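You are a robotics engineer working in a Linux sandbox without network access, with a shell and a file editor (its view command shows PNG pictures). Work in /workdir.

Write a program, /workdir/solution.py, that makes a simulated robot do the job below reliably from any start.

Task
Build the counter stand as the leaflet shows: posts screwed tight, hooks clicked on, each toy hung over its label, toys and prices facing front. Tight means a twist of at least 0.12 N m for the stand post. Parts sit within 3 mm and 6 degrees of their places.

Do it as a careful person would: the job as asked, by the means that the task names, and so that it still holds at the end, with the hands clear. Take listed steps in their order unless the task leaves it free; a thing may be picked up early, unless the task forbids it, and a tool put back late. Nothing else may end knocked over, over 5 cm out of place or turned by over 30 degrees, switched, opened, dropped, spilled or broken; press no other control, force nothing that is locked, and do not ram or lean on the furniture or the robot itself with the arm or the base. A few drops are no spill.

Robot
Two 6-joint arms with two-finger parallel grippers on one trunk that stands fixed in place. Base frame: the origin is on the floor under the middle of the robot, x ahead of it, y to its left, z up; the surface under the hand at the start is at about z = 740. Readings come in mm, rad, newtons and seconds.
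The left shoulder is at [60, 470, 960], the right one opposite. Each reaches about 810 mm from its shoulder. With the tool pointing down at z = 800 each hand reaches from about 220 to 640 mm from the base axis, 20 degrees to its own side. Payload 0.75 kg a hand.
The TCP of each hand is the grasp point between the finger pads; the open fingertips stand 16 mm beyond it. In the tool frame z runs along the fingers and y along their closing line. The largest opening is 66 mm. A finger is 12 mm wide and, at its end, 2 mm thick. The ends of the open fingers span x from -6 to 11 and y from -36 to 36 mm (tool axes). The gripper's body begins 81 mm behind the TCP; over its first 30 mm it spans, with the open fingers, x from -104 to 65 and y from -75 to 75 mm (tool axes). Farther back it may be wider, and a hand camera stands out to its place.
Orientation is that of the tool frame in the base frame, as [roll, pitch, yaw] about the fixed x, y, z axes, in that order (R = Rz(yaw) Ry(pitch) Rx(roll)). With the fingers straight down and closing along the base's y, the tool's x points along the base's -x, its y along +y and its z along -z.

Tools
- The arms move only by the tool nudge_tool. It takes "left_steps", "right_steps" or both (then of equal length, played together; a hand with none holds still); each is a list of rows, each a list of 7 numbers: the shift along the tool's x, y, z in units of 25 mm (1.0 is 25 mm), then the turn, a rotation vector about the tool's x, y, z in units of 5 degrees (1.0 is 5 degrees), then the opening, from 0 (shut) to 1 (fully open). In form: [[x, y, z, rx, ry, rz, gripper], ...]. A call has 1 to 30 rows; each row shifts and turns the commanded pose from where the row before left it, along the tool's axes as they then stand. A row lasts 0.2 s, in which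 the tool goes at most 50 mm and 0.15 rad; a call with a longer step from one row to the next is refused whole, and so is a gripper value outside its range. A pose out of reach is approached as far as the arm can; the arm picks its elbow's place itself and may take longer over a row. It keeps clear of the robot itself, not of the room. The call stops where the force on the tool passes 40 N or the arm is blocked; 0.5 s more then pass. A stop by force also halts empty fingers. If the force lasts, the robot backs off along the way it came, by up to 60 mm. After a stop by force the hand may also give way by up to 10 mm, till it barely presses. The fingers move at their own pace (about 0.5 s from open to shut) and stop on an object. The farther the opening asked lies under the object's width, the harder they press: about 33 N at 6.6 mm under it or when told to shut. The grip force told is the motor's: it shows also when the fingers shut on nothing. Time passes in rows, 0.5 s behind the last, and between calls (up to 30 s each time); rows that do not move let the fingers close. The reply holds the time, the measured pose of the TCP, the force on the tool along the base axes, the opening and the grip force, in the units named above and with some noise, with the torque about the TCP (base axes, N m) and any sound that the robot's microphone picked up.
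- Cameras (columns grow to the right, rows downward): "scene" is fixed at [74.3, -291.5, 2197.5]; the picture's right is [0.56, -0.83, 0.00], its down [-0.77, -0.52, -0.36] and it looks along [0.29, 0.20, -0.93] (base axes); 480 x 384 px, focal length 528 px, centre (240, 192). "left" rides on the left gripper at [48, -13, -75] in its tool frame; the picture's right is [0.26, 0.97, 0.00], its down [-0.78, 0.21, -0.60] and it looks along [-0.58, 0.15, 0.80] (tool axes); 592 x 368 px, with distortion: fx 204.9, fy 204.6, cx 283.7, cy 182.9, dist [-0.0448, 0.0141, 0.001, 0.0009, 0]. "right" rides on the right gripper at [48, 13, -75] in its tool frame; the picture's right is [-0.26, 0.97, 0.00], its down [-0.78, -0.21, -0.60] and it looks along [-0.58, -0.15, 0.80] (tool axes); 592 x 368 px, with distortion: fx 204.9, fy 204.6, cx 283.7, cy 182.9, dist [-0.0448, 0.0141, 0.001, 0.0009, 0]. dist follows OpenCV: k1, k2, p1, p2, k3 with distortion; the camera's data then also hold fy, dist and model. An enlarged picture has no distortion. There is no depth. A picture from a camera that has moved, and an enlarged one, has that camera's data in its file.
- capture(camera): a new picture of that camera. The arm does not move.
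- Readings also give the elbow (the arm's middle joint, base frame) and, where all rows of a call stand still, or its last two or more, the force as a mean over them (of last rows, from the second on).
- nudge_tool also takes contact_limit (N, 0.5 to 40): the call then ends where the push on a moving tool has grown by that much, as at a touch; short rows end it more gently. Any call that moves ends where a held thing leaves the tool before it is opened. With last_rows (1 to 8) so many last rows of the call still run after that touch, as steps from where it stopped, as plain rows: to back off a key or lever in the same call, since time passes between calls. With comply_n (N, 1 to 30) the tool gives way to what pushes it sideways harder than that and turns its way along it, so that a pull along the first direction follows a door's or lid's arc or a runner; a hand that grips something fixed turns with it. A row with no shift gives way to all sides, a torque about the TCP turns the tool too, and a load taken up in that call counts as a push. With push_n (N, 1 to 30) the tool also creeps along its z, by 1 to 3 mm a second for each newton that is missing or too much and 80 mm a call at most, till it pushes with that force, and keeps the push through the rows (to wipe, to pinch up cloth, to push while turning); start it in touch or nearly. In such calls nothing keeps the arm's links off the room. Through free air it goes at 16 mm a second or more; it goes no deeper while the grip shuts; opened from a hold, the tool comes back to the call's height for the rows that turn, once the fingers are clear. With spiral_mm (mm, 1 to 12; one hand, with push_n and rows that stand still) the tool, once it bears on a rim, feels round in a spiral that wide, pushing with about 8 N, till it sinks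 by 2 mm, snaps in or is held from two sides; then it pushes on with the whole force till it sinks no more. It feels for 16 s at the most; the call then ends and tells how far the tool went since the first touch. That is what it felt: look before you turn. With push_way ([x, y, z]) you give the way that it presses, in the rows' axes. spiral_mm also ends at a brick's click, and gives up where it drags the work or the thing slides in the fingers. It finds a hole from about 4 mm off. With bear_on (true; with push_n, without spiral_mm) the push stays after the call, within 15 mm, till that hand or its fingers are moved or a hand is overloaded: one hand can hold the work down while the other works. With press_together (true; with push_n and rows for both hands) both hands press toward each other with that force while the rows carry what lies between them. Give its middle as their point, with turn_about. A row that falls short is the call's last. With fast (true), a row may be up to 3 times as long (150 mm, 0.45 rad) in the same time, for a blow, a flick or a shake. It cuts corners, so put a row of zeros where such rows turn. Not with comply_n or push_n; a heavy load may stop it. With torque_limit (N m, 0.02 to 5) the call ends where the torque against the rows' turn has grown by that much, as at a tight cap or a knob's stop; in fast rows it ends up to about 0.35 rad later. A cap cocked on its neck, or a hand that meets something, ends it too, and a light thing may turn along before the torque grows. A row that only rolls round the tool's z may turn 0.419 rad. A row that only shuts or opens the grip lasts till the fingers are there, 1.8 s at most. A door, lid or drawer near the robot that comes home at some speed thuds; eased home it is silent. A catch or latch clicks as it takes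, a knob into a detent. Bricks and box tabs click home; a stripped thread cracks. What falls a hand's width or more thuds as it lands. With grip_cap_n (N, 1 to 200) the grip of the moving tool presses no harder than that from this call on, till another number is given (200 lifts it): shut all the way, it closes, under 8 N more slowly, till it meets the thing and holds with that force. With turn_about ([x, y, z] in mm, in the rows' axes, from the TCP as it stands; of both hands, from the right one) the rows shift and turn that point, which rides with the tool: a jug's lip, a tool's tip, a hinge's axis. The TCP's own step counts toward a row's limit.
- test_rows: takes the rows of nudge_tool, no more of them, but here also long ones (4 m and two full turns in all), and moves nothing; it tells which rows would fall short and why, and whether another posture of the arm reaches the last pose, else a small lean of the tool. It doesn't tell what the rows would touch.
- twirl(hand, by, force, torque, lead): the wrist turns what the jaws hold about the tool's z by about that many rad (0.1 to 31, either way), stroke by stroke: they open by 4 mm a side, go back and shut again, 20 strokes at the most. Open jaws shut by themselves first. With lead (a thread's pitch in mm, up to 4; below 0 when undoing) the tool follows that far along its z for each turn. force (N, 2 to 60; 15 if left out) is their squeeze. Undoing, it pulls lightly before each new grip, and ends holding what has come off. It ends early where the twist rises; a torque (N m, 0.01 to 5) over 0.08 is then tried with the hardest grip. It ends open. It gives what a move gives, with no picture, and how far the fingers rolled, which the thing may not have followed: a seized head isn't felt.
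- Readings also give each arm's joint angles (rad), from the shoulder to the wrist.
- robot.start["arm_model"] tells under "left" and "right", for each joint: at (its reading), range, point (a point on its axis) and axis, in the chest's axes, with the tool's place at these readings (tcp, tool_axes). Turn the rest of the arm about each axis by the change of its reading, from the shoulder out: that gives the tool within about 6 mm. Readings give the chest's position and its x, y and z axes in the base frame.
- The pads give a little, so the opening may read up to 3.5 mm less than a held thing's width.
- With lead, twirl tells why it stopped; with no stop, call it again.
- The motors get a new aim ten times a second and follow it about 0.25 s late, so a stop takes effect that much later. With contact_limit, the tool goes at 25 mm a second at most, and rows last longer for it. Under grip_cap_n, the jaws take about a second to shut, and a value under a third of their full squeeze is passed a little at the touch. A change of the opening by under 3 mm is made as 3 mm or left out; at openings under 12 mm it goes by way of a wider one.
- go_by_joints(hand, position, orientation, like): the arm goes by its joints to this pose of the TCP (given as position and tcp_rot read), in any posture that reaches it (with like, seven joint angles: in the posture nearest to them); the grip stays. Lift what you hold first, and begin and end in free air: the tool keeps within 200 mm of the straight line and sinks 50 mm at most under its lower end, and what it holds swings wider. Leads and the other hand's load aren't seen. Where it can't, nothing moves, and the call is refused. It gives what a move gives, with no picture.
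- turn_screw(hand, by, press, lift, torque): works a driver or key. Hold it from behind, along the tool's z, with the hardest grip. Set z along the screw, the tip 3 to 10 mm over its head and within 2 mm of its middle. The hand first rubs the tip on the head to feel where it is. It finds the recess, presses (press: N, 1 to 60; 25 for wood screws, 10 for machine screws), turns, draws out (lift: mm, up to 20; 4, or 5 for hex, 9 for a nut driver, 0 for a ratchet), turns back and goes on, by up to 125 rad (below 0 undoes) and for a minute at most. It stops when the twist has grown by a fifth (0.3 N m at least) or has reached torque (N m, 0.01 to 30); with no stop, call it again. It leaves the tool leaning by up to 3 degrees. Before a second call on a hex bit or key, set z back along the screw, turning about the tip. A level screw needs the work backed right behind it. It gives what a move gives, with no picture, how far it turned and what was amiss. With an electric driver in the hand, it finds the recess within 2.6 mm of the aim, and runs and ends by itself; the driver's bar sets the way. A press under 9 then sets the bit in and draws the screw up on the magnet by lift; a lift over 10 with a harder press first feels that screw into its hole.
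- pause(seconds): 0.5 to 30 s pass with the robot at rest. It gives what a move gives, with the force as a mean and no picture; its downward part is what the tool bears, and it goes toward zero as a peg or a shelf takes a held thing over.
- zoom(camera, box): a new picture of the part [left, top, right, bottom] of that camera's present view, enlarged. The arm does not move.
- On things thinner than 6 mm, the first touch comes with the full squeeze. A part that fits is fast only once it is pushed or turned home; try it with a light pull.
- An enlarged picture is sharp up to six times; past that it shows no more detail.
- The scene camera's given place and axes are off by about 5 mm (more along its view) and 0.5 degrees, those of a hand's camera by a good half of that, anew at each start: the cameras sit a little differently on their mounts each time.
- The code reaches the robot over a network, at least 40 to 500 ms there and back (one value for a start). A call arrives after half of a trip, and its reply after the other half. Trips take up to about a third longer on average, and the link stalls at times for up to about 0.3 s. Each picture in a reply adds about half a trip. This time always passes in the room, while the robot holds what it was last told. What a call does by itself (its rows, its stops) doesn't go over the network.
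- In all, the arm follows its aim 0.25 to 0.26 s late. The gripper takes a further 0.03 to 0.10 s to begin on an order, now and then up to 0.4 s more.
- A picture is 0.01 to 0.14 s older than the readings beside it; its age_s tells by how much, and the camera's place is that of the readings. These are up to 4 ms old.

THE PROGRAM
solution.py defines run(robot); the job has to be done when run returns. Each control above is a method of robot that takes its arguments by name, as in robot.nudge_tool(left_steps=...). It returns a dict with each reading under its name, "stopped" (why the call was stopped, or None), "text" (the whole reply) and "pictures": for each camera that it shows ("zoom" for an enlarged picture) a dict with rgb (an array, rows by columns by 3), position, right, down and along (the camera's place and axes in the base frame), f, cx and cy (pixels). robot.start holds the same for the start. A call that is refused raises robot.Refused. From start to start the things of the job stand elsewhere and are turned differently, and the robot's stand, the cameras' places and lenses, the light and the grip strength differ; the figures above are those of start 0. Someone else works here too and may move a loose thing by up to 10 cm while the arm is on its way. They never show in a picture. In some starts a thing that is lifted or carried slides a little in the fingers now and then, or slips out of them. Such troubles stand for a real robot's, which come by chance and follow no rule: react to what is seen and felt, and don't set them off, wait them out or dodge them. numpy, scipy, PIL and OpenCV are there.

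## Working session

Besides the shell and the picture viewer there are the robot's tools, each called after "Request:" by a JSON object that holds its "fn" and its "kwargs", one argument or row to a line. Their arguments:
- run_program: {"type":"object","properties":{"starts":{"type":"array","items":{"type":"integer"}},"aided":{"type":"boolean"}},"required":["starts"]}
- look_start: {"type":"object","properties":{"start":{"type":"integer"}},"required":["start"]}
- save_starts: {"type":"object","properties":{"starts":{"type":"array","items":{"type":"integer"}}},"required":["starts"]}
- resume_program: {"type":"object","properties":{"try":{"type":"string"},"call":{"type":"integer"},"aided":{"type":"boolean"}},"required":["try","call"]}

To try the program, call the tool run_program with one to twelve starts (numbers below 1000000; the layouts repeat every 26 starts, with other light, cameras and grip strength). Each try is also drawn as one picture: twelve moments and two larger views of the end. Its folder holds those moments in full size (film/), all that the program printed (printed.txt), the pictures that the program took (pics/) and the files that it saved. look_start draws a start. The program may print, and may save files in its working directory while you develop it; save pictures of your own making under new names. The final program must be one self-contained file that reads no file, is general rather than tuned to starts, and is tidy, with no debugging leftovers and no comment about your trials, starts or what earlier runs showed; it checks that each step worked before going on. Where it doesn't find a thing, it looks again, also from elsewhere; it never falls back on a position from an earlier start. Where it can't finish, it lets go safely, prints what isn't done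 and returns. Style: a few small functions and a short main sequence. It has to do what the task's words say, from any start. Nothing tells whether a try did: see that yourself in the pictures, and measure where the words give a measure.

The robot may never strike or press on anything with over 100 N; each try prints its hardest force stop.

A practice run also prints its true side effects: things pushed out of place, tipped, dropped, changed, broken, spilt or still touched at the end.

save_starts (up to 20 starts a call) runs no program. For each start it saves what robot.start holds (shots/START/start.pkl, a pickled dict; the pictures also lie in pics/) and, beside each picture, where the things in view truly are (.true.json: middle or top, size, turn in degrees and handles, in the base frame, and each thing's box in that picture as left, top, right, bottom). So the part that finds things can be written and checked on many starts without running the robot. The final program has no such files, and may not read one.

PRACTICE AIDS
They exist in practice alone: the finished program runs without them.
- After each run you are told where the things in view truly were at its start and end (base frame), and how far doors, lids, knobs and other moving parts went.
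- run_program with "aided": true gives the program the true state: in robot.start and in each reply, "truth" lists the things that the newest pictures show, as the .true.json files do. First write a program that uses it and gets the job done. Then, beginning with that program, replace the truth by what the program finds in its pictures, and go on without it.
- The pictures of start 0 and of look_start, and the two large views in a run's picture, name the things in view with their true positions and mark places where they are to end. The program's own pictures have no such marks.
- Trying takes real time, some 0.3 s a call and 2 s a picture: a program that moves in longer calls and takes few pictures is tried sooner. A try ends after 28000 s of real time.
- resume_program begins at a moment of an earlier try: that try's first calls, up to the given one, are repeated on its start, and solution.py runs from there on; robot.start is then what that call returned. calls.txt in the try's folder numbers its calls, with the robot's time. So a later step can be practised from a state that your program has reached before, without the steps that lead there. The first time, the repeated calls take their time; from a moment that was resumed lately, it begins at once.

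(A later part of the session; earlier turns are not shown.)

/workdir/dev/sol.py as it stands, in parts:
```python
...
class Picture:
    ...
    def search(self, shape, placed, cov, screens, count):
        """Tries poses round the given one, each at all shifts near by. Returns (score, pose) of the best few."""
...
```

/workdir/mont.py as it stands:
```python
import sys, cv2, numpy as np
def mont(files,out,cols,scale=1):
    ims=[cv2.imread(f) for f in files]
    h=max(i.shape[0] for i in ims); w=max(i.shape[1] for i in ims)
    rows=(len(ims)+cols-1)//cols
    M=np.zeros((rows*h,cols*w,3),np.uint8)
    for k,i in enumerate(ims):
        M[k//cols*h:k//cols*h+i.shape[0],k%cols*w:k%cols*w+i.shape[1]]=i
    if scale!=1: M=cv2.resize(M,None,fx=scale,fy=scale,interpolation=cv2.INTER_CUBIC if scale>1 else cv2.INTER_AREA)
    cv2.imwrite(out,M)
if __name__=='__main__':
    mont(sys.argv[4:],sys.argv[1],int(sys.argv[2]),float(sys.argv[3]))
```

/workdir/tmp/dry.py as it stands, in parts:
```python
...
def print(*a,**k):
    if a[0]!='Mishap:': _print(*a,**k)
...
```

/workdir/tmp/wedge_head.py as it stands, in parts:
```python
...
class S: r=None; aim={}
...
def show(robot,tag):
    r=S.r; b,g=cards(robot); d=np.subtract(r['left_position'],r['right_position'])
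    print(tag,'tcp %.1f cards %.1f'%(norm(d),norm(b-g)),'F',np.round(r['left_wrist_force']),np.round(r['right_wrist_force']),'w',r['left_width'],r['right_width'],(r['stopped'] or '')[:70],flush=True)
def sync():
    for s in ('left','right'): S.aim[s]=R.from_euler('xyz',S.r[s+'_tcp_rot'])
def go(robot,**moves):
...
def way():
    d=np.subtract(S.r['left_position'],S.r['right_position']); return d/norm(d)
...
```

Request:
{"fn": "resume_program", "kwargs": {
  "try": "046_start129",
  "call": 802,
  "aided": true
}}

```text
start 129: the program ran to its end; ended at 1678 s after 23 calls; force stops 0; side effects: ps toy2 is still touched; ps toy3 is still touched; picture: runs/047_start129/film.png
truly, at the start (base frame, mm): stand base middle [491.0, 70.0, 752.0], turned -88.0 degrees; hook bar middle [349.0, 101.0, 765.0], turned -90.0 degrees; yellow toy card middle [372.0, 595.0, 751.0], turned 137.0 degrees; blue toy card middle [473.0, 433.0, 751.0], turned -5.0 degrees; green toy card middle [446.0, 352.0, 751.0], turned 9.0 degrees; pink toy card middle [259.0, 435.0, 756.0], turned -165.0 degrees; price ticket holder middle [285.0, -331.0, 753.0], turned 135.0 degrees; price ticket holder middle [291.0, -177.0, 753.0], turned -86.0 degrees; price ticket holder middle [235.0, -210.0, 753.0], turned 131.0 degrees; price ticket holder middle [355.0, -197.0, 753.0], turned -29.0 degrees; header sign middle [263.0, 80.0, 770.0], turned -81.0 degrees; stand post middle [604.0, 391.0, 864.0], turned -107.0 degrees; stand post middle [583.0, 318.0, 864.0], turned -107.0 degrees; display hook middle [506.0, -166.0, 782.0], turned -90.0 degrees; display hook middle [506.0, -212.0, 782.0], turned -90.0 degrees; display hook middle [506.0, -258.0, 782.0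], turned -90.0 degrees
truly, at the end (base frame, mm): stand base middle [496.0, 70.0, 752.0], turned -88.0 degrees; hook bar middle [536.0, 71.0, 917.0], turned -88.0 degrees; yellow toy card middle [480.0, 197.0, 853.0], turned -88.0 degrees; blue toy card middle [313.0, 9.0, 889.0], turned -46.0 degrees; green toy card middle [241.0, -38.0, 917.0], turned -27.0 degrees; pink toy card middle [259.0, 435.0, 756.0], turned -165.0 degrees; price ticket holder middle [291.0, -177.0, 753.0], turned -86.0 degrees; price ticket holder middle [355.0, -197.0, 753.0], turned -29.0 degrees; header sign middle [263.0, 80.0, 770.0], turned -81.0 degrees; stand post middle [543.0, -101.0, 862.0], turned -131.0 degrees; stand post middle [532.0, 243.0, 862.0], turned 151.0 degrees; display hook middle [483.0, 197.0, 918.0], turned -88.0 degrees; display hook middle [486.0, 112.0, 918.0], turned -88.0 degrees; display hook middle [489.0, 27.0, 918.0], turned -88.0 degrees; display hook middle [491.0, -57.0, 918.0], turned -89.0 degrees; card holder middle [328.0, 432.0, 750.0], turned -89.0 degrees
start tcp 186.0 cards 85.5 F [ 0.  0. -0.] [-0. -1. -0.] w 0.0 0.4 
[ 0.72653532  0.61682903 -0.30276787] [[[0.21, 0.21, 0.95], [-0.04, -0.97, 0.23]], [[-0.09, -0.17, -0.98], [-0.06, 0.98, -0.16]]]
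0 tcp 186.3 cards 85.6 F [-3. -1.  2.] [ 3.  5. -3.] w 0.0 0.4 
1 tcp 187.5 cards 85.1 F [-5. -5.  4.] [ 6.  8. -4.] w 0.0 0.4 
2 tcp 189.0 cards 85.2 F [-8. -5.  5.] [ 7.  8. -6.] w 0.0 0.4 
3 tcp 190.6 cards 85.9 F [-9. -7.  6.] [ 9. 11. -7.] w 0.0 0.4 
4 tcp 192.0 cards 86.6 F [-11.  -9.   8.] [ 12.  14. -10.] w 0.0 0.4 
pause tcp 194.0 cards 87.3 F [-8. -7.  6.] [10. 10. -8.] w 0.0 0.4 
5 tcp 195.2 cards 87.8 F [-13. -10.   8.] [ 13.  14. -11.] w 0.0 0.4 
6 tcp 196.9 cards 87.5 F [-14. -12.  10.] [ 14.  17. -12.] w 0.0 0.4 
7 tcp 198.9 cards 87.8 F [-17. -15.  12.] [ 18.  20. -14.] w 0.0 0.4 
pause tcp 202.3 cards 89.6 F [-15. -12.  10.] [ 15.  14. -12.] w 0.0 0.4 
8 tcp 202.5 cards 90.4 F [ 0. -0.  1.] [-1. -0. -1.] w 0.0 0.4 stopped in row 4 (left hand): the arm was blocked; the commanded pose
```

```bash
cd /workdir; cat tmp/wedge_head.py > solution.py; cat >> solution.py <<'E'
def run(robot):
    S.r=robot.start; sync(); show(robot,'start')
    dist=lambda: norm(np.subtract(S.r['left_position'],S.r['right_position']))
    told=dist()
    for k in range(22):
        s=(dist()+32-told)/2; told+=2*s
        u=way(); go(robot,left=[(s/4*u,O)]*4,right=[(-s/4*u,O)]*4)
        if S.r['stopped']: show(robot,k); break
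        S.r=robot.pause(seconds=8); show(robot,k)
        if norm(S.r['left_wrist_force'])<6: break
E
```

```text
(no output)
```

Request:
{"fn": "resume_program", "kwargs": {
  "try": "046_start129",
  "call": 802,
  "aided": true
}}

```text
start 129: the program ran to its end; ended at 1855 s after 67 calls; force stops 0; side effects: ps toy2 is still touched; ps toy3 is still touched; picture: runs/048_start129/film.png
truly, at the start (base frame, mm): stand base middle [491.0, 70.0, 752.0], turned -88.0 degrees; hook bar middle [349.0, 101.0, 765.0], turned -90.0 degrees; yellow toy card middle [372.0, 595.0, 751.0], turned 137.0 degrees; blue toy card middle [473.0, 433.0, 751.0], turned -5.0 degrees; green toy card middle [446.0, 352.0, 751.0], turned 9.0 degrees; pink toy card middle [259.0, 435.0, 756.0], turned -165.0 degrees; price ticket holder middle [285.0, -331.0, 753.0], turned 135.0 degrees; price ticket holder middle [291.0, -177.0, 753.0], turned -86.0 degrees; price ticket holder middle [235.0, -210.0, 753.0], turned 131.0 degrees; price ticket holder middle [355.0, -197.0, 753.0], turned -29.0 degrees; header sign middle [263.0, 80.0, 770.0], turned -81.0 degrees; stand post middle [604.0, 391.0, 864.0], turned -107.0 degrees; stand post middle [583.0, 318.0, 864.0], turned -107.0 degrees; display hook middle [506.0, -166.0, 782.0], turned -90.0 degrees; display hook middle [506.0, -212.0, 782.0], turned -90.0 degrees; display hook middle [506.0, -258.0, 782.0], turned -90.0 degrees
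truly, at the end (base frame, mm): stand base middle [496.0, 70.0, 752.0], turned -88.0 degrees; hook bar middle [536.0, 71.0, 917.0], turned -88.0 degrees; yellow toy card middle [480.0, 197.0, 853.0], turned -88.0 degrees; blue toy card middle [351.0, 33.0, 889.0], turned -50.0 degrees; green toy card middle [232.0, -22.0, 919.0], turned -30.0 degrees; pink toy card middle [259.0, 435.0, 756.0], turned -165.0 degrees; price ticket holder middle [285.0, -331.0, 753.0], turned 135.0 degrees; price ticket holder middle [291.0, -177.0, 753.0], turned -86.0 degrees; price ticket holder middle [235.0, -210.0, 753.0], turned 131.0 degrees; price ticket holder middle [355.0, -197.0, 753.0], turned -29.0 degrees; header sign middle [263.0, 80.0, 770.0], turned -81.0 degrees; stand post middle [543.0, -101.0, 862.0], turned -131.0 degrees; stand post middle [532.0, 243.0, 862.0], turned 151.0 degrees; display hook middle [483.0, 197.0, 918.0], turned -88.0 degrees; display hook middle [486.0, 112.0, 918.0], turned -88.0 degrees; display hook middle [489.0, 27.0, 918.0], turned -88.0 degrees
start tcp 186.0 cards 85.5 F [ 0.  0. -0.] [-0. -1. -0.] w 0.0 0.4 
0 tcp 188.9 cards 85.2 F [-6. -3.  3.] [ 6.  7. -5.] w 0.0 0.4 
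1 tcp 189.8 cards 85.5 F [-6. -4.  4.] [ 6.  6. -5.] w 0.0 0.4 
2 tcp 190.7 cards 86.3 F [-5. -4.  3.] [ 6.  6. -4.] w 0.0 0.4 
3 tcp 191.7 cards 87.2 F [-5. -5.  3.] [ 7.  7. -5.] w 0.0 0.4 
4 tcp 192.6 cards 87.2 F [-6. -4.  3.] [ 5.  5. -3.] w 0.0 0.4 
5 tcp 193.3 cards 87.6 F [-6. -5.  2.] [ 5.  5. -4.] w 0.0 0.4 
6 tcp 194.0 cards 88.5 F [-5. -4.  3.] [ 6.  6. -4.] w 0.0 0.4 
7 tcp 194.8 cards 89.2 F [-7. -4.  4.] [ 6.  5. -3.] w 0.0 0.4 
8 tcp 195.5 cards 89.2 F [-5. -5.  4.] [ 7.  5. -4.] w 0.0 0.4 
9 tcp 196.7 cards 90.7 F [-5. -5.  2.] [ 6.  5. -4.] w 0.0 0.4 
10 tcp 197.6 cards 91.2 F [-5. -5.  2.] [ 5.  5. -4.] w 0.0 0.4 
11 tcp 198.9 cards 92.0 F [-7. -4.  4.] [ 6.  5. -4.] w 0.0 0.4 
12 tcp 199.8 cards 93.3 F [-5. -5.  2.] [ 6.  5. -4.] w 0.0 0.4 
13 tcp 200.7 cards 93.3 F [-7. -3.  3.] [ 6.  5. -4.] w 0.0 0.4 
14 tcp 202.0 cards 94.6 F [-6. -3.  4.] [ 7.  5. -5.] w 0.0 0.4 
15 tcp 203.2 cards 95.7 F [-5. -4.  3.] [ 6.  5. -4.] w 0.0 0.4 
16 tcp 204.5 cards 96.4 F [-5. -3.  3.] [ 6.  4. -4.] w 0.0 0.4 
17 tcp 205.7 cards 96.4 F [-5. -3.  3.] [ 6.  4. -3.] w 0.0 0.4 
18 tcp 207.1 cards 98.3 F [-5. -3.  4.] [ 5.  4. -4.] w 0.0 0.4 
19 tcp 208.5 cards 98.9 F [-6. -4.  4.] [ 5.  5. -5.] w 0.0 0.4 
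20 tcp 209.9 cards 101.5 F [-6. -4.  3.] [ 6.  5. -3.] w 0.0 0.4 
21 tcp 237.7 cards 134.5 F [-1.  1.  1.] [ 2.  2. -2.] w 0.0 0.4
```

```bash
cd /workdir; python mont.py tmp/m.png 3 0.7 runs/046_start123/fits/1245* runs/046_start126/fits/1591* runs/046_start133/fits/0210*; ./lg 046_start123 'fit' 140 1245 1245;  ./lg 046_start126 'fit' 140 1591 1591;  ./lg 046_start133 'fit' 140 210 210; for s in 118 121; do echo == $s; ./lg 046_start$s 'INSTALL toy|MISHAP|PICK (toy|bar)|GRIP (toy|bar)|CLING|HANDOVER toy|DOWN bar|thud|SITS toy' 110 | sed -E 's/\[([0-9]+ ){8,}[0-9inf. ]*\]//' | head -34; done
```

```text
1245 fit r_toy_card ok 0.71 sur 18.4 inno [6.2 23.6 0.3 0.5 0.4 39.3] at [215.9 438.8 828.5]
1591 fit r_toy_card ok 0.72 sur 17.4 inno [0.2 -40.3 -2.2 10.3 0 -0.1] at [530.2 514.2 777.6]
210 fit r_toy_card ok 0.63 sur 18.0 inno [6.8 -6.5 31.4 14.9 -20.8 3.7] at [647.6 178 811.5]
== 118
629 PICK bar 1 0 0 19 11.1 548 [-24.2 -11.75 18.79] [0.34 0 -0.94]
637 GRIP bar 3.5 3.6 27.8
654 GRIP bar 22.0 21.6 27.7
918 INSTALL toy card 7 0
918 PICK toy card 0 4 0 119 12.0 88 [23.9 0 -58.24] [0.26 0 0.97]
930 GRIP toy card 1.6 6.5 27.6
931 HANDOVER toy card 8.4  [34.5 0 35.5] [-1 0 -0.]
933 TEXT ['heard: thud', 'stopped in row 15 (left hand): the held thing left the tool; the commanded pose is n
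933 MISHAP stopped in row 15 (left hand): the held thing left the tool; the commanded pose is now the measured
942 INSTALL toy card 7 1
964 PICK toy card 1 3 0 70 7.2 43 [22.5 0 55.5] [0 0 -1.]
973 GRIP toy card 1.6 7.4 27.4
974 HANDOVER toy card 4.7  [-34.5 0 43.5] [1 0 -0.]
987 GRIP toy card 1.6 0.5 27.9
1020 SITS toy card ([[-0.4, 0.5, 0.4]], [1.2, -1.3, 0.5])
1020 INSTALL toy card 9 0
1020 PICK toy card 0 6 0 8 5.9 117 [-24.82 0 56.12] [0.26 0 -0.97]
1031 GRIP toy card 1.6 13.2 27.8
1039 HANDOVER toy card 9.1  [34.5 0 28.5] [-1 0 -0.]
1053 GRIP toy card 1.6 0.0 26.5
1055 HANDOVER toy card 5.1  [-24.82 0 56.12] [0.26 0 -0.97]
1070 GRIP toy card 1.6 0.5 27.6
1104 SITS toy card ([[-1.7, 0.5, 0.2]], [1.6, -2.1, 0.1])
1104 INSTALL toy card 8 0
1104 PICK toy card 0 3 0 9 5.1 18 [-31.58 0 54.3] [0.26 0 -0.97]
1111 MISHAP the toy card is not where it was [24.5, 65.8]
1116 INSTALL toy card 8 1
1137 PICK toy card 0 6 0 121 10.8 7 [21.72 0 -56.34] [0.5 0 0.87]
1146 GRIP toy card 1.6 8.2 28.1
1147 HANDOVER toy card 6.4  [27.22 0 56.11] [-0.5 0 -0.87]
1163 GRIP toy card 1.6 0.5 27.1
1202 SITS toy card ([[3.4, 5.1, -0.1]], [0.0, 5.8, -1.5])
1206 SITS toy card ([[4.8, 4.8, 0.5]], [-0.1, 6.1, -1.4])
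1208 SITS toy card ([[3.9, 4.4, 0.6]], [0.1, 6.4, -1.4])
== 121
168 PICK bar 0 0 0 62 1.1 666 [-3.5 -11.75 20.5] [0 0 -1.]
174 GRIP bar 3.5 3.7 27.1
186 GRIP bar 22.0 21.5 27.3
188 DOWN bar 187 -8.4 39 [471 -312 809.] [0.36 0.21 0.91]
199 TEXT ['heard: thud, thud']
468 MISHAP stopped in row 5 (right hand): the held thing left the tool; the commanded pose is now the measured
518 MISHAP the hook is not where it was [21.1, 16.3]
1054 PICK bar 0 0 0 0 inf 0 [-48.2 -11.75 18.79] [0.34 0 -0.94]
1054 MISHAP no hand gets at the bar [65.9, 65.9]
1059 PICK bar 0 0 0 0 inf 0 [-48.2 -11.75 18.79] [0.34 0 -0.94]
1059 MISHAP no hand gets at the bar [65.9, 65.9]
1063 PICK bar 0 0 0 0 inf 0 [-48.2 -11.75 18.79] [0.34 0 -0.94]
1063 MISHAP no hand gets at the bar [65.9, 65.9]
1067 PICK bar 0 0 0 0 inf 0 [-48.2 -11.75 18.79] [0.34 0 -0.94]
1067 MISHAP no hand gets at the bar [65.9, 65.9]
1071 PICK bar 0 0 0 0 inf 0 [-48.2 -11.75 18.79] [0.34 0 -0.94]
1071 MISHAP no hand gets at the bar [65.9, 65.9]
1075 PICK bar 0 0 0 0 inf 0 [-48.2 -11.75 18.79] [0.34 0 -0.94]
1075 MISHAP no hand gets at the bar [65.9, 65.9]
1079 PICK bar 0 0 0 0 inf 0 [-48.2 -11.75 18.79] [0.34 0 -0.94]
1079 MISHAP no hand gets at the bar [65.9, 65.9]Traceback (most recent call last):
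  File "/workdir/mont.py", line 12, in <module>
    mont(sys.argv[4:],sys.argv[1],int(sys.argv[2]),float(sys.argv[3]))
    ~~~~^^^^^^^^^^^^^^^^^^^^^^^^^^^^^^^^^^^^^^^^^^^^^^^^^^^^^^^^^^^^^^
  File "/workdir/mont.py", line 4, in mont
    h=max(i.shape[0] for i in ims); w=max(i.shape[1] for i in ims)
  File "/workdir/mont.py", line 4, in <genexpr>
    h=max(i.shape[0] for i in ims); w=max(i.shape[1] for i in ims)
          ^^^^^^^
AttributeError: 'NoneType' object has no attribute 'shape'
```

View /workdir/tmp/m.png

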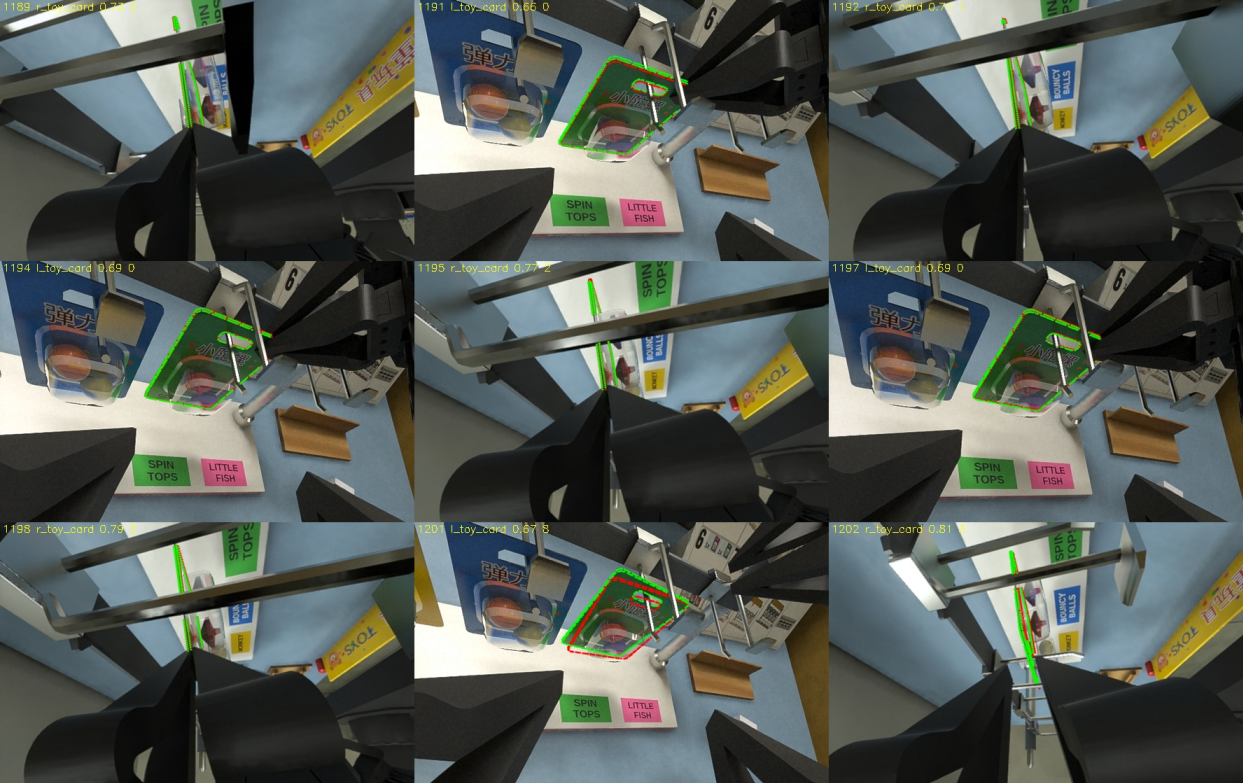

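```bash
cd /workdir; ./lg 046_start118 'STEP|SEAT|SITS|MISHAP|PICK|GRIP|INSTALL|thud|move r' 125 1180 1330 | sed -E 's/dq.*F/F/' | head -48; N=9 C=3 S=0.7 P=toy ./fm 046_start118 1189-1208
```

```text
1183 move r 2 2.7s tcp [457 -31.5 916.8] miss [-0.9 0.5 0.7] F [0.7 1 -1.4] w 0.5
1184 move r 2 1.8s tcp [464.3 -31.9 918.7] miss [-1.6 -0.4 2.4] F [-2.6 -1.3 -1.5] w 0.5
1186 STEP 1 ([[0.3, -39.1, 10.1]], [-0.2, -0.0, 0.3]) [-2.6 -1.3 -1.5]
1187 move r 3 2.9s tcp [480.4 -29.2 915.2] miss [0.7 1.8 3] F [2.2 2.1 0.3] w 0.5
1189 STEP 2 ([[-1.7, -22.8, 5.2]], [0.3, 0.3, 0.0]) [2.2 2.1 0.3]
1190 move r 4 3.3s tcp [501 -28.3 915.4] miss [-3 1.4 2.7] F [-1 -0.7 -2.7] w 0.5
1192 STEP 3 ([[-3.0, -3.4, 6.6]], [-0.3, -0.1, 0.0]) [-1 -0.7 -2.7]
1193 move r 8 3.6s tcp [507.4 -32.8 916.4] miss [3.6 -3 3.6] F [2.5 1.7 -2] w 0.5
1195 STEP 3 ([[1.8, 3.0, 6.7]], [0.2, 0.0, -0.8]) [2.5 1.7 -2]
1196 move r 8 3.7s tcp [509.2 -35.8 915.3] miss [5.7 -5.9 2.6] F [-0.8 -0.7 -0.5] w 0.5
1198 STEP 3 ([[3.8, 4.9, 4.8]], [0.0, 0.0, -1.1]) [-0.8 -0.7 -0.5]
1200 move r 6 2.2s tcp [502.5 -56.1 957.5] miss [-0.4 -1.2 2.6] F [-2.3 -2.5 -1.8] w 14.4
1202 SITS toy card ([[3.4, 5.1, -0.1]], [0.0, 5.8, -1.5])
1204 move r 4 3.9s tcp [391.5 -27.2 914.7] miss [0.6 2.2 3.8] F [0.2 -0.1 -1.3] w 14.4
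1206 SITS toy card ([[4.8, 4.8, 0.5]], [-0.1, 6.1, -1.4])
1207 move r 2 5.4s tcp [393.9 40.9 908.6] miss [0.5 0.1 3.6] F [1.7 3.9 0.3] w 66.0
1208 SITS toy card ([[3.9, 4.4, 0.6]], [0.1, 6.4, -1.4])
1209 move r 2 5.1s tcp [375.4 14.8 878.2] miss [0.5 -0.1 1.2] F [0.3 -0.6 -0.7] w 66.0
1210 SITS toy card ([[4.4, 6.2, -0.7]], [0.3, 6.1, -1.4])
1210 MISHAP the toy card does not sit in its seat [65.8, 66.0]
1211 move r 2 5.0s tcp [39.3 -253.6 1117.8] miss [-1.6 -3 -2.7] F [-1 -2 -0.3] w 66.0
1215 INSTALL toy card 10 0
1215 PICK toy card 0 0 0 32 5.3 205 [-34.5 0 35.5] [1 0 -0.]
1223 GRIP toy card 1.6 0.5 28.0
1224 SEAT inf
1226 move r 2 3.4s tcp [235.1 -97.5 988.9] miss [3.2 0.3 -2.9] F [1.2 3.3 1] w 66.0
1231 move r 3 8.7s tcp [309.7 -143.8 930.1] miss [-0.8 -1.4 -3.9] F [-0.9 -1 -1.6] w 14.2
1232 move r 2 1.6s tcp [312.4 -142.6 933.9] miss [1.7 0 -0.3] F [0 0.6 0.1] w 14.2
1234 move r 4 2.3s tcp [300.9 -117.9 925.1] miss [0.2 0.3 0] F [-1.9 -0.8 -0.5] w 14.2
1236 move r 3 2.1s tcp [293.5 -102 919.4] miss [0.5 0.3 0.1] F [-0.8 0 -1.1] w 14.2
1237 GRIP toy card 1.6 0.5 27.6
1239 SEAT 0.4
1241 move r 3 4.0s tcp [439.7 -120.2 919.8] miss [2 1.4 4.5] F [0.7 -0.4 -0.9] w 0.5
1249 move r 4 3.6s tcp [462.3 -116.7 919.5] miss [0.5 1.2 3.2] F [0.1 0.1 0.8] w 0.5
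1250 move r 2 1.8s tcp [461.2 -117 918.3] miss [-0.5 1 1.9] F [-0.2 0.4 -1] w 0.5
1251 move r 2 1.6s tcp [461.9 -117.6 917.9] miss [0.2 0.4 1.5] F [-2.5 -0.9 -0.7] w 0.5
1252 move r 2 1.6s tcp [461.3 -118.4 916.8] miss [-0.4 -0.4 0.4] F [-2 -1.9 -0.8] w 0.5
1256 move r 2 2.9s tcp [470 -117.5 916.3] miss [0.3 0.2 0.5] F [-3.3 -1.3 -2.4] w 0.5
1258 STEP 1 ([[-0.3, -37.6, 9.3]], [-0.3, -0.6, 0.3]) [-3.3 -1.3 -2.4]
1259 move r 3 2.6s tcp [484.9 -117.4 912.1] miss [0.7 0.3 2] F [-2.2 -2 -1.5] w 0.5
1261 STEP 2 ([[-0.5, -22.2, 5.0]], [0.1, 0.5, 0.2]) [-2.2 -2 -1.5]
1262 move r 4 3.1s tcp [507.9 -114.7 911.3] miss [-0.4 1.7 2] F [-1 0 -0.8] w 0.5
1264 STEP 3 ([[-2.2, 1.0, 4.6]], [0.2, 0.2, -0.2]) [-1 0 -0.8]
1266 move r 6 2.3s tcp [503.1 -124.9 956.9] miss [0.1 0.7 2.1] F [0.9 0.8 0] w 14.4
1268 SITS toy card ([[-1.6, 1.0, -0.1]], [0.1, 0.2, -0.6])
1268 INSTALL toy card 8 2
1268 PICK toy card 1 0 0 74 3.7 8 [27.22 0 56.11] [-0.5 0 -0.87]
1272 move r 3 7.8s tcp [502.2 -59.3 947.4] miss [-1.2 0.9 3.2] F [-0.8 -0.7 0.1] w 14.4
```

View /workdir/tmp/m.png

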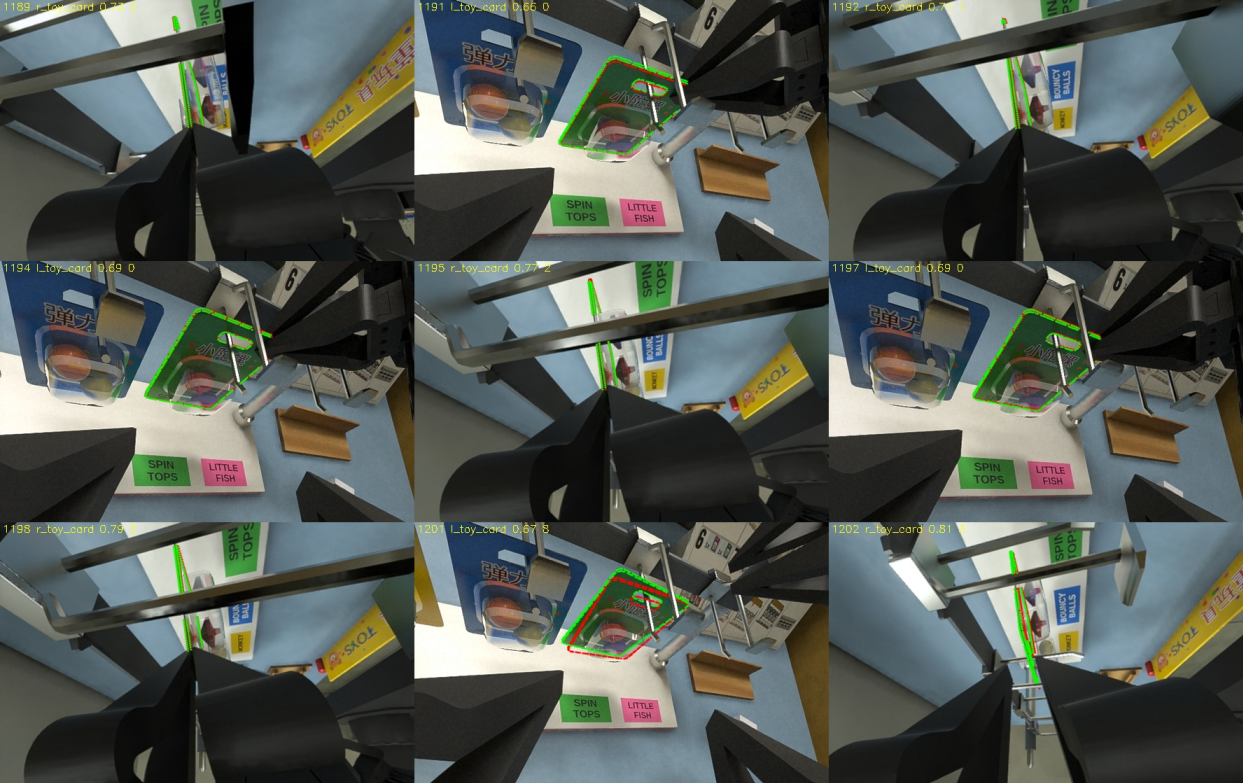

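```bash
cd /workdir; ./lg 046_start118 'STEP|SEAT|SITS|MISHAP|PICK|GRIP|INSTALL|thud|PULL|CLING|HANDO' 105 1268 1900 | head -44; cat > tmp/cs.py <<'E'
import re,glob,ast,numpy as np
F=[];P=[]
for f in sorted(glob.glob('/workdir/runs/04[236]_*/log.txt')):
    card=False; last=None
    for l in open(f):
        if 'INSTALL' in l: card='toy' in l; last=None
        if card and (m:=re.search(r'STEP (\d) (\(.*\))',l)):
            e=ast.literal_eval(m[2])[0][0]; s=int(m[1])
            if last and last[0]==s: P.append((s,last[1],e))
            last=s,e
        if card and last and (m:=re.search(r'SITS toy card (\(.*\))',l)):
            e,a=ast.literal_eval(m[1]); F.append(e[0]+a); last=None
F=np.array(F); print(len(F),F.mean(0).round(1),F.std(0).round(1),np.percentile(np.linalg.norm(F[:,:3],axis=1),[50,75,90,97]).round(1))
print(len(P)); print(*[' '.join(map(str,p)).replace(',','') for p in P[:24]],sep='\n')
E
python tmp/cs.py
```

```text
1268 SITS toy card ([[-1.6, 1.0, -0.1]], [0.1, 0.2, -0.6])
1268 INSTALL toy card 8 2
1268 PICK toy card 1 0 0 74 3.7 8 [27.22 0 56.11] [-0.5 0 -0.87]
1281 GRIP toy card 1.6 0.5 27.6
1281 PULL 0 inf
1285 SEAT 1.1
1291 MISHAP the base is not where it was [65.8, 0.5]
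1298 INSTALL toy card 8 3
1298 SEAT 1.3
1302 SEAT inf
1302 HANDOVER toy card 7.3 [18 21 21 21 20 21 21 21 21 21 21 21.] [-31.58 0 54.3] [0.26 0 -0.97]
1317 GRIP toy card 1.6 0.5 27.9
1319 SEAT 2.2
1340 STEP 1 ([[0.7, -38.0, 8.2]], [0.0, 0.0, -0.7]) [-0.5 1.5 -1.4]
1343 STEP 2 ([[0.1, -24.6, 2.8]], [-0.1, 0.5, -0.3]) [-2.3 3.3 -1.3]
1346 STEP 3 ([[0.5, 0.2, 0.7]], [0.0, 0.1, -0.3]) [-0.5 0.2 -0.7]
1350 SITS toy card ([[-0.2, -0.4, 0.2]], [0.1, 1.0, -0.1])
1350 INSTALL price holder 11 0
1350 PICK price holder 1 0 0 62 8.2 250 [-3.5 0 25.5] [0 0 -1.]
1363 GRIP price holder 11 10.1 28.1
1364 SEAT inf
1364 HANDOVER price holder 7.2 [18 18 29 29 28 28 28 28 28 28 29 29.] [0 -12.5 20.5] [0 1 -0.]
1375 GRIP price holder 52 51.1 27.6
1377 SEAT 0.5
1396 STEP 1 ([[1.2, -0.4, 7.9]], [0.3, -0.4, 0.8]) [-3.8 2.7 4.8]
1399 STEP 1 ([[0.3, 1.5, 1.5]], [-0.5, -0.3, 0.6]) [0.1 1.2 0.4]
1403 SITS price holder ([[0.7, -0.3, 0.7]], [0.6, -0.6, -0.3])
1403 INSTALL price holder 12 0
1403 PICK price holder 1 0 0 72 3.1 222 [4.26 0 25.14] [-0.77 0 -0.64]
1414 GRIP price holder 11 10.3 28.2
1415 SEAT 1.5
1437 STEP 1 ([[-0.6, 0.6, 2.1]], [0.5, -0.6, 0.1]) [2.8 2.2 1.7]
1441 SITS price holder ([[-0.7, 0.2, 0.7]], [-0.4, 0.1, -0.0])
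1441 INSTALL price holder 13 0
1441 PICK price holder 1 0 0 71 1.9 269 [8.14 0 21.26] [-0.64 0 -0.77]
1455 GRIP price holder 11 10.3 27.8
1456 SEAT 0.5
1476 STEP 1 ([[-1.5, 0.8, 10.0]], [-0.1, -0.0, -0.1]) [-2 -2.4 3]
1479 STEP 1 ([[-0.6, 0.5, 1.5]], [-0.2, -0.7, -0.3]) [0 0 2.1]
1483 SITS price holder ([[-0.3, 0.2, 0.8]], [-1.0, 1.2, -0.3])
1483 INSTALL price holder 14 0
1483 PICK price holder 1 0 0 69 1.5 298 [7.28 0 22.61] [-0.5 0 -0.87]
1494 GRIP price holder 11 10.3 28.4
1495 SEAT 0.4
104 [-0.   0.3  0.3  1.   0.1  0. ] [1.2 1.5 0.7 1.  1.8 0.9] [1.4 1.9 2.8 4.9]
14
3 [-2.3 -3.4 5.0] [-0.1 2.1 2.6]
3 [-0.7 2.3 6.1] [1.6 5.0 4.6]
3 [1.6 5.0 4.6] [0.9 4.5 4.5]
1 [-0.8 -40.9 12.8] [-1.2 -40.9 11.8]
1 [-1.2 -40.9 11.8] [0.2 -38.1 8.8]
3 [2.3 -1.2 5.9] [0.4 2.0 2.9]
3 [-3.0 -3.4 6.6] [1.8 3.0 6.7]
3 [1.8 3.0 6.7] [3.8 4.9 4.8]
3 [-0.9 0.3 6.8] [0.5 3.5 -0.7]
1 [3.1 -43.0 5.3] [1.2 -40.0 7.5]
2 [2.2 -30.8 3.2] [0.8 -28.5 3.1]
2 [0.8 -28.5 3.1] [-1.7 -24.5 3.9]
3 [4.3 -7.9 1.9] [-0.8 1.5 6.7]
3 [-0.8 1.5 6.7] [-3.0 3.5 7.0]
```

```bash
cd /workdir; ./lg 046_start118 'SITS|MISHAP|PICK|GRIP|INSTALL|thud|PULL|CLING|SEAT' 100 1520 2100 | head -34; ./lg 046_start118 'move' 100 1281 1286
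```

```text
1520 SITS price holder ([[-0.1, 0.2, 0.7]], [0.0, 1.3, 0.3])
1520 INSTALL header 15 0
1520 PICK header 0 0 0 42 6.1 156 [54.27 0 47.52] [-0.67 0 -0.74]
1534 GRIP header 4 3.1 28.2
1535 SEAT 1.3
1569 SITS header ([[0.0, 0.1, 0.8], [0.0, -0.2, 0.5]], [0.0, 0.0, -0.0])
1570 SITS toy card ([[-0.7, 1.3, 2.3]], [0.2, -1.2, -2.5])
1572 SITS toy card ([[0.1, -0.2, 1.0]], [0.1, 1.7, -0.2])
1574 SITS toy card ([[-3.4, 2.9, 1.2]], [0.4, -3.6, 1.8])
1578 SITS toy card ([[-3.1, 2.8, 0.6]], [0.4, -3.4, -0.1])
1582 SITS toy card ([[9.2, -2.3, -2.1]], [3.1, 2.9, -0.7])
1586 MISHAP the toy card does not sit in its seat [65.8, 66.0]
1593 SITS price holder ([[0.1, 0.4, 0.6]], [-0.1, -0.5, -0.3])
1594 SITS price holder ([[-0.7, 0.2, 1.4]], [-0.0, 0.6, 0.2])
1598 SITS price holder ([[0.8, -1.2, 1.8]], [-0.2, 0.9, 0.1])
1600 SITS price holder ([[0.8, -1.3, 1.6]], [0.1, 1.1, 0.4])
1600 INSTALL toy card 10 0
1600 PICK toy card 1 0 0 93 1.6 61 [35.11 0 33.22] [-0.87 0 -0.5]
1607 MISHAP the toy card is not where it was [65.8, 14.6]
1613 INSTALL toy card 10 1
1843 MISHAP the toy card is nowhere to be seen [65.8, 66.0]
1848 INSTALL toy card 10 2
2091 MISHAP the toy card is nowhere to be seen [65.8, 66.0]
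2097 INSTALL toy card 10 3
1282 move r 5 2.2s tcp [492.3 -41.6 911.3] miss [13.1 -5.3 0.8] dq [-18.9 6.7 -9.6 2.8 -19 -6.6] F [
1283 move r 4 2.4s tcp [479.4 -44.5 915.7] miss [16.1 -7.1 1] dq [-25.4 7.7 -10.2 6.3 -20.4 -9.7] F 
1284 move r 4 2.3s tcp [469 -45 917.4] miss [15.7 -6.9 3.4] dq [-23.7 3.5 -12.2 -3.5 -16.5 -11.7] F 
1285 move r 4 2.2s tcp [456.2 -45.9 918.4] miss [15.1 -7.1 5.2] dq [-24.9 -2.1 -6.3 5.6 -18.2 -22.1]
1286 move r 2 2.2s tcp [452.6 -44.4 920.3] miss [20.1 -11.5 2.6] dq [-35.2 0.2 -5.6 -8.2 -18.9 -4.4]
```

```bash
cd /workdir; ./lg 046_start118 'move|fit' 120 1575 1586 | sed -E 's/dq.*F/F/'; N=12 C=3 S=0.65 P='toy|base' ./fm 046_start118 1277-1279 1287-1289 1573-1586
```

```text
1575 move r 2 6.4s tcp [38.3 -251 1120] miss [-1.5 -1 -0.7] F [0.5 -1.8 0.1] w 66.0
1576 move l 4 4.9s tcp [390 58.5 916] miss [0.5 -2.4 2.2] F [-1.6 3.5 0] w 17.0
1578 fit l_hook ok 0.73 sur 2.2 inno [-1.1 2.3 -0.1 0.2 0 0.1] at [499.2 83 918.2]
1578 fit l_toy_card ok 0.91 sur 1.2 inno [-0.2 -0.2 -0.6 -0.1 0.2 -2] at [499 83.4 854]
1580 move l 2 7.7s tcp [38.3 249.5 1120.2] miss [-1.8 -0.4 0.4] F [-0.7 -0.4 1.3] w 65.
1581 move r 2 4.4s tcp [415.6 -134.4 920.5] miss [2.9 -0.1 -0.2] F [0.3 -1.1 0.2] w 66
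1582 fit r_hook ok 0.63 sur 1.7 inno [-0.5 2.3 -0.8 0.2 0 0.4] at [507.1 -86.9 918]
1582 fit r_toy_card ok 0.55 sur 7.6 inno [7.4 -1.3 -1.7 3.4 3 -0.7] at [503.4 -95.9 851]
1583 move r 3 5.0s tcp [389.6 -74.3 939.4] miss [-0.7 0.4 -0.6] F [-1.4 -2.6 -0.8] w 6
1584 fit r_hook ok 0.62 sur 2.9 inno [0.7 1.1 0.6 0.4 0.1 -0.2] at [507.1 -87.6 918]
1584 fit r_toy_card FAIL 0.16 sur 0.3 inno [-0.8 -0.2 -0.4 -0.2 -0.7 -0.4] at [503.8 -96.3 851]
1585 move r 2 4.0s tcp [390.3 -111.9 915] miss [-0.6 2 -0.3] F [0.8 0.8 -0.1] w 66.0
1586 fit r_hook ok 0.73 sur 3.2 inno [-0.3 0.4 1.1 0.4 0.1 0] at [507.1 -87.2 918.1]
1586 fit r_toy_card FAIL 0.43 sur 4.6 inno [2.1 1.7 6.3 -1.6 -1.8 0.3] at [503.9 -95.9 851.1]
```

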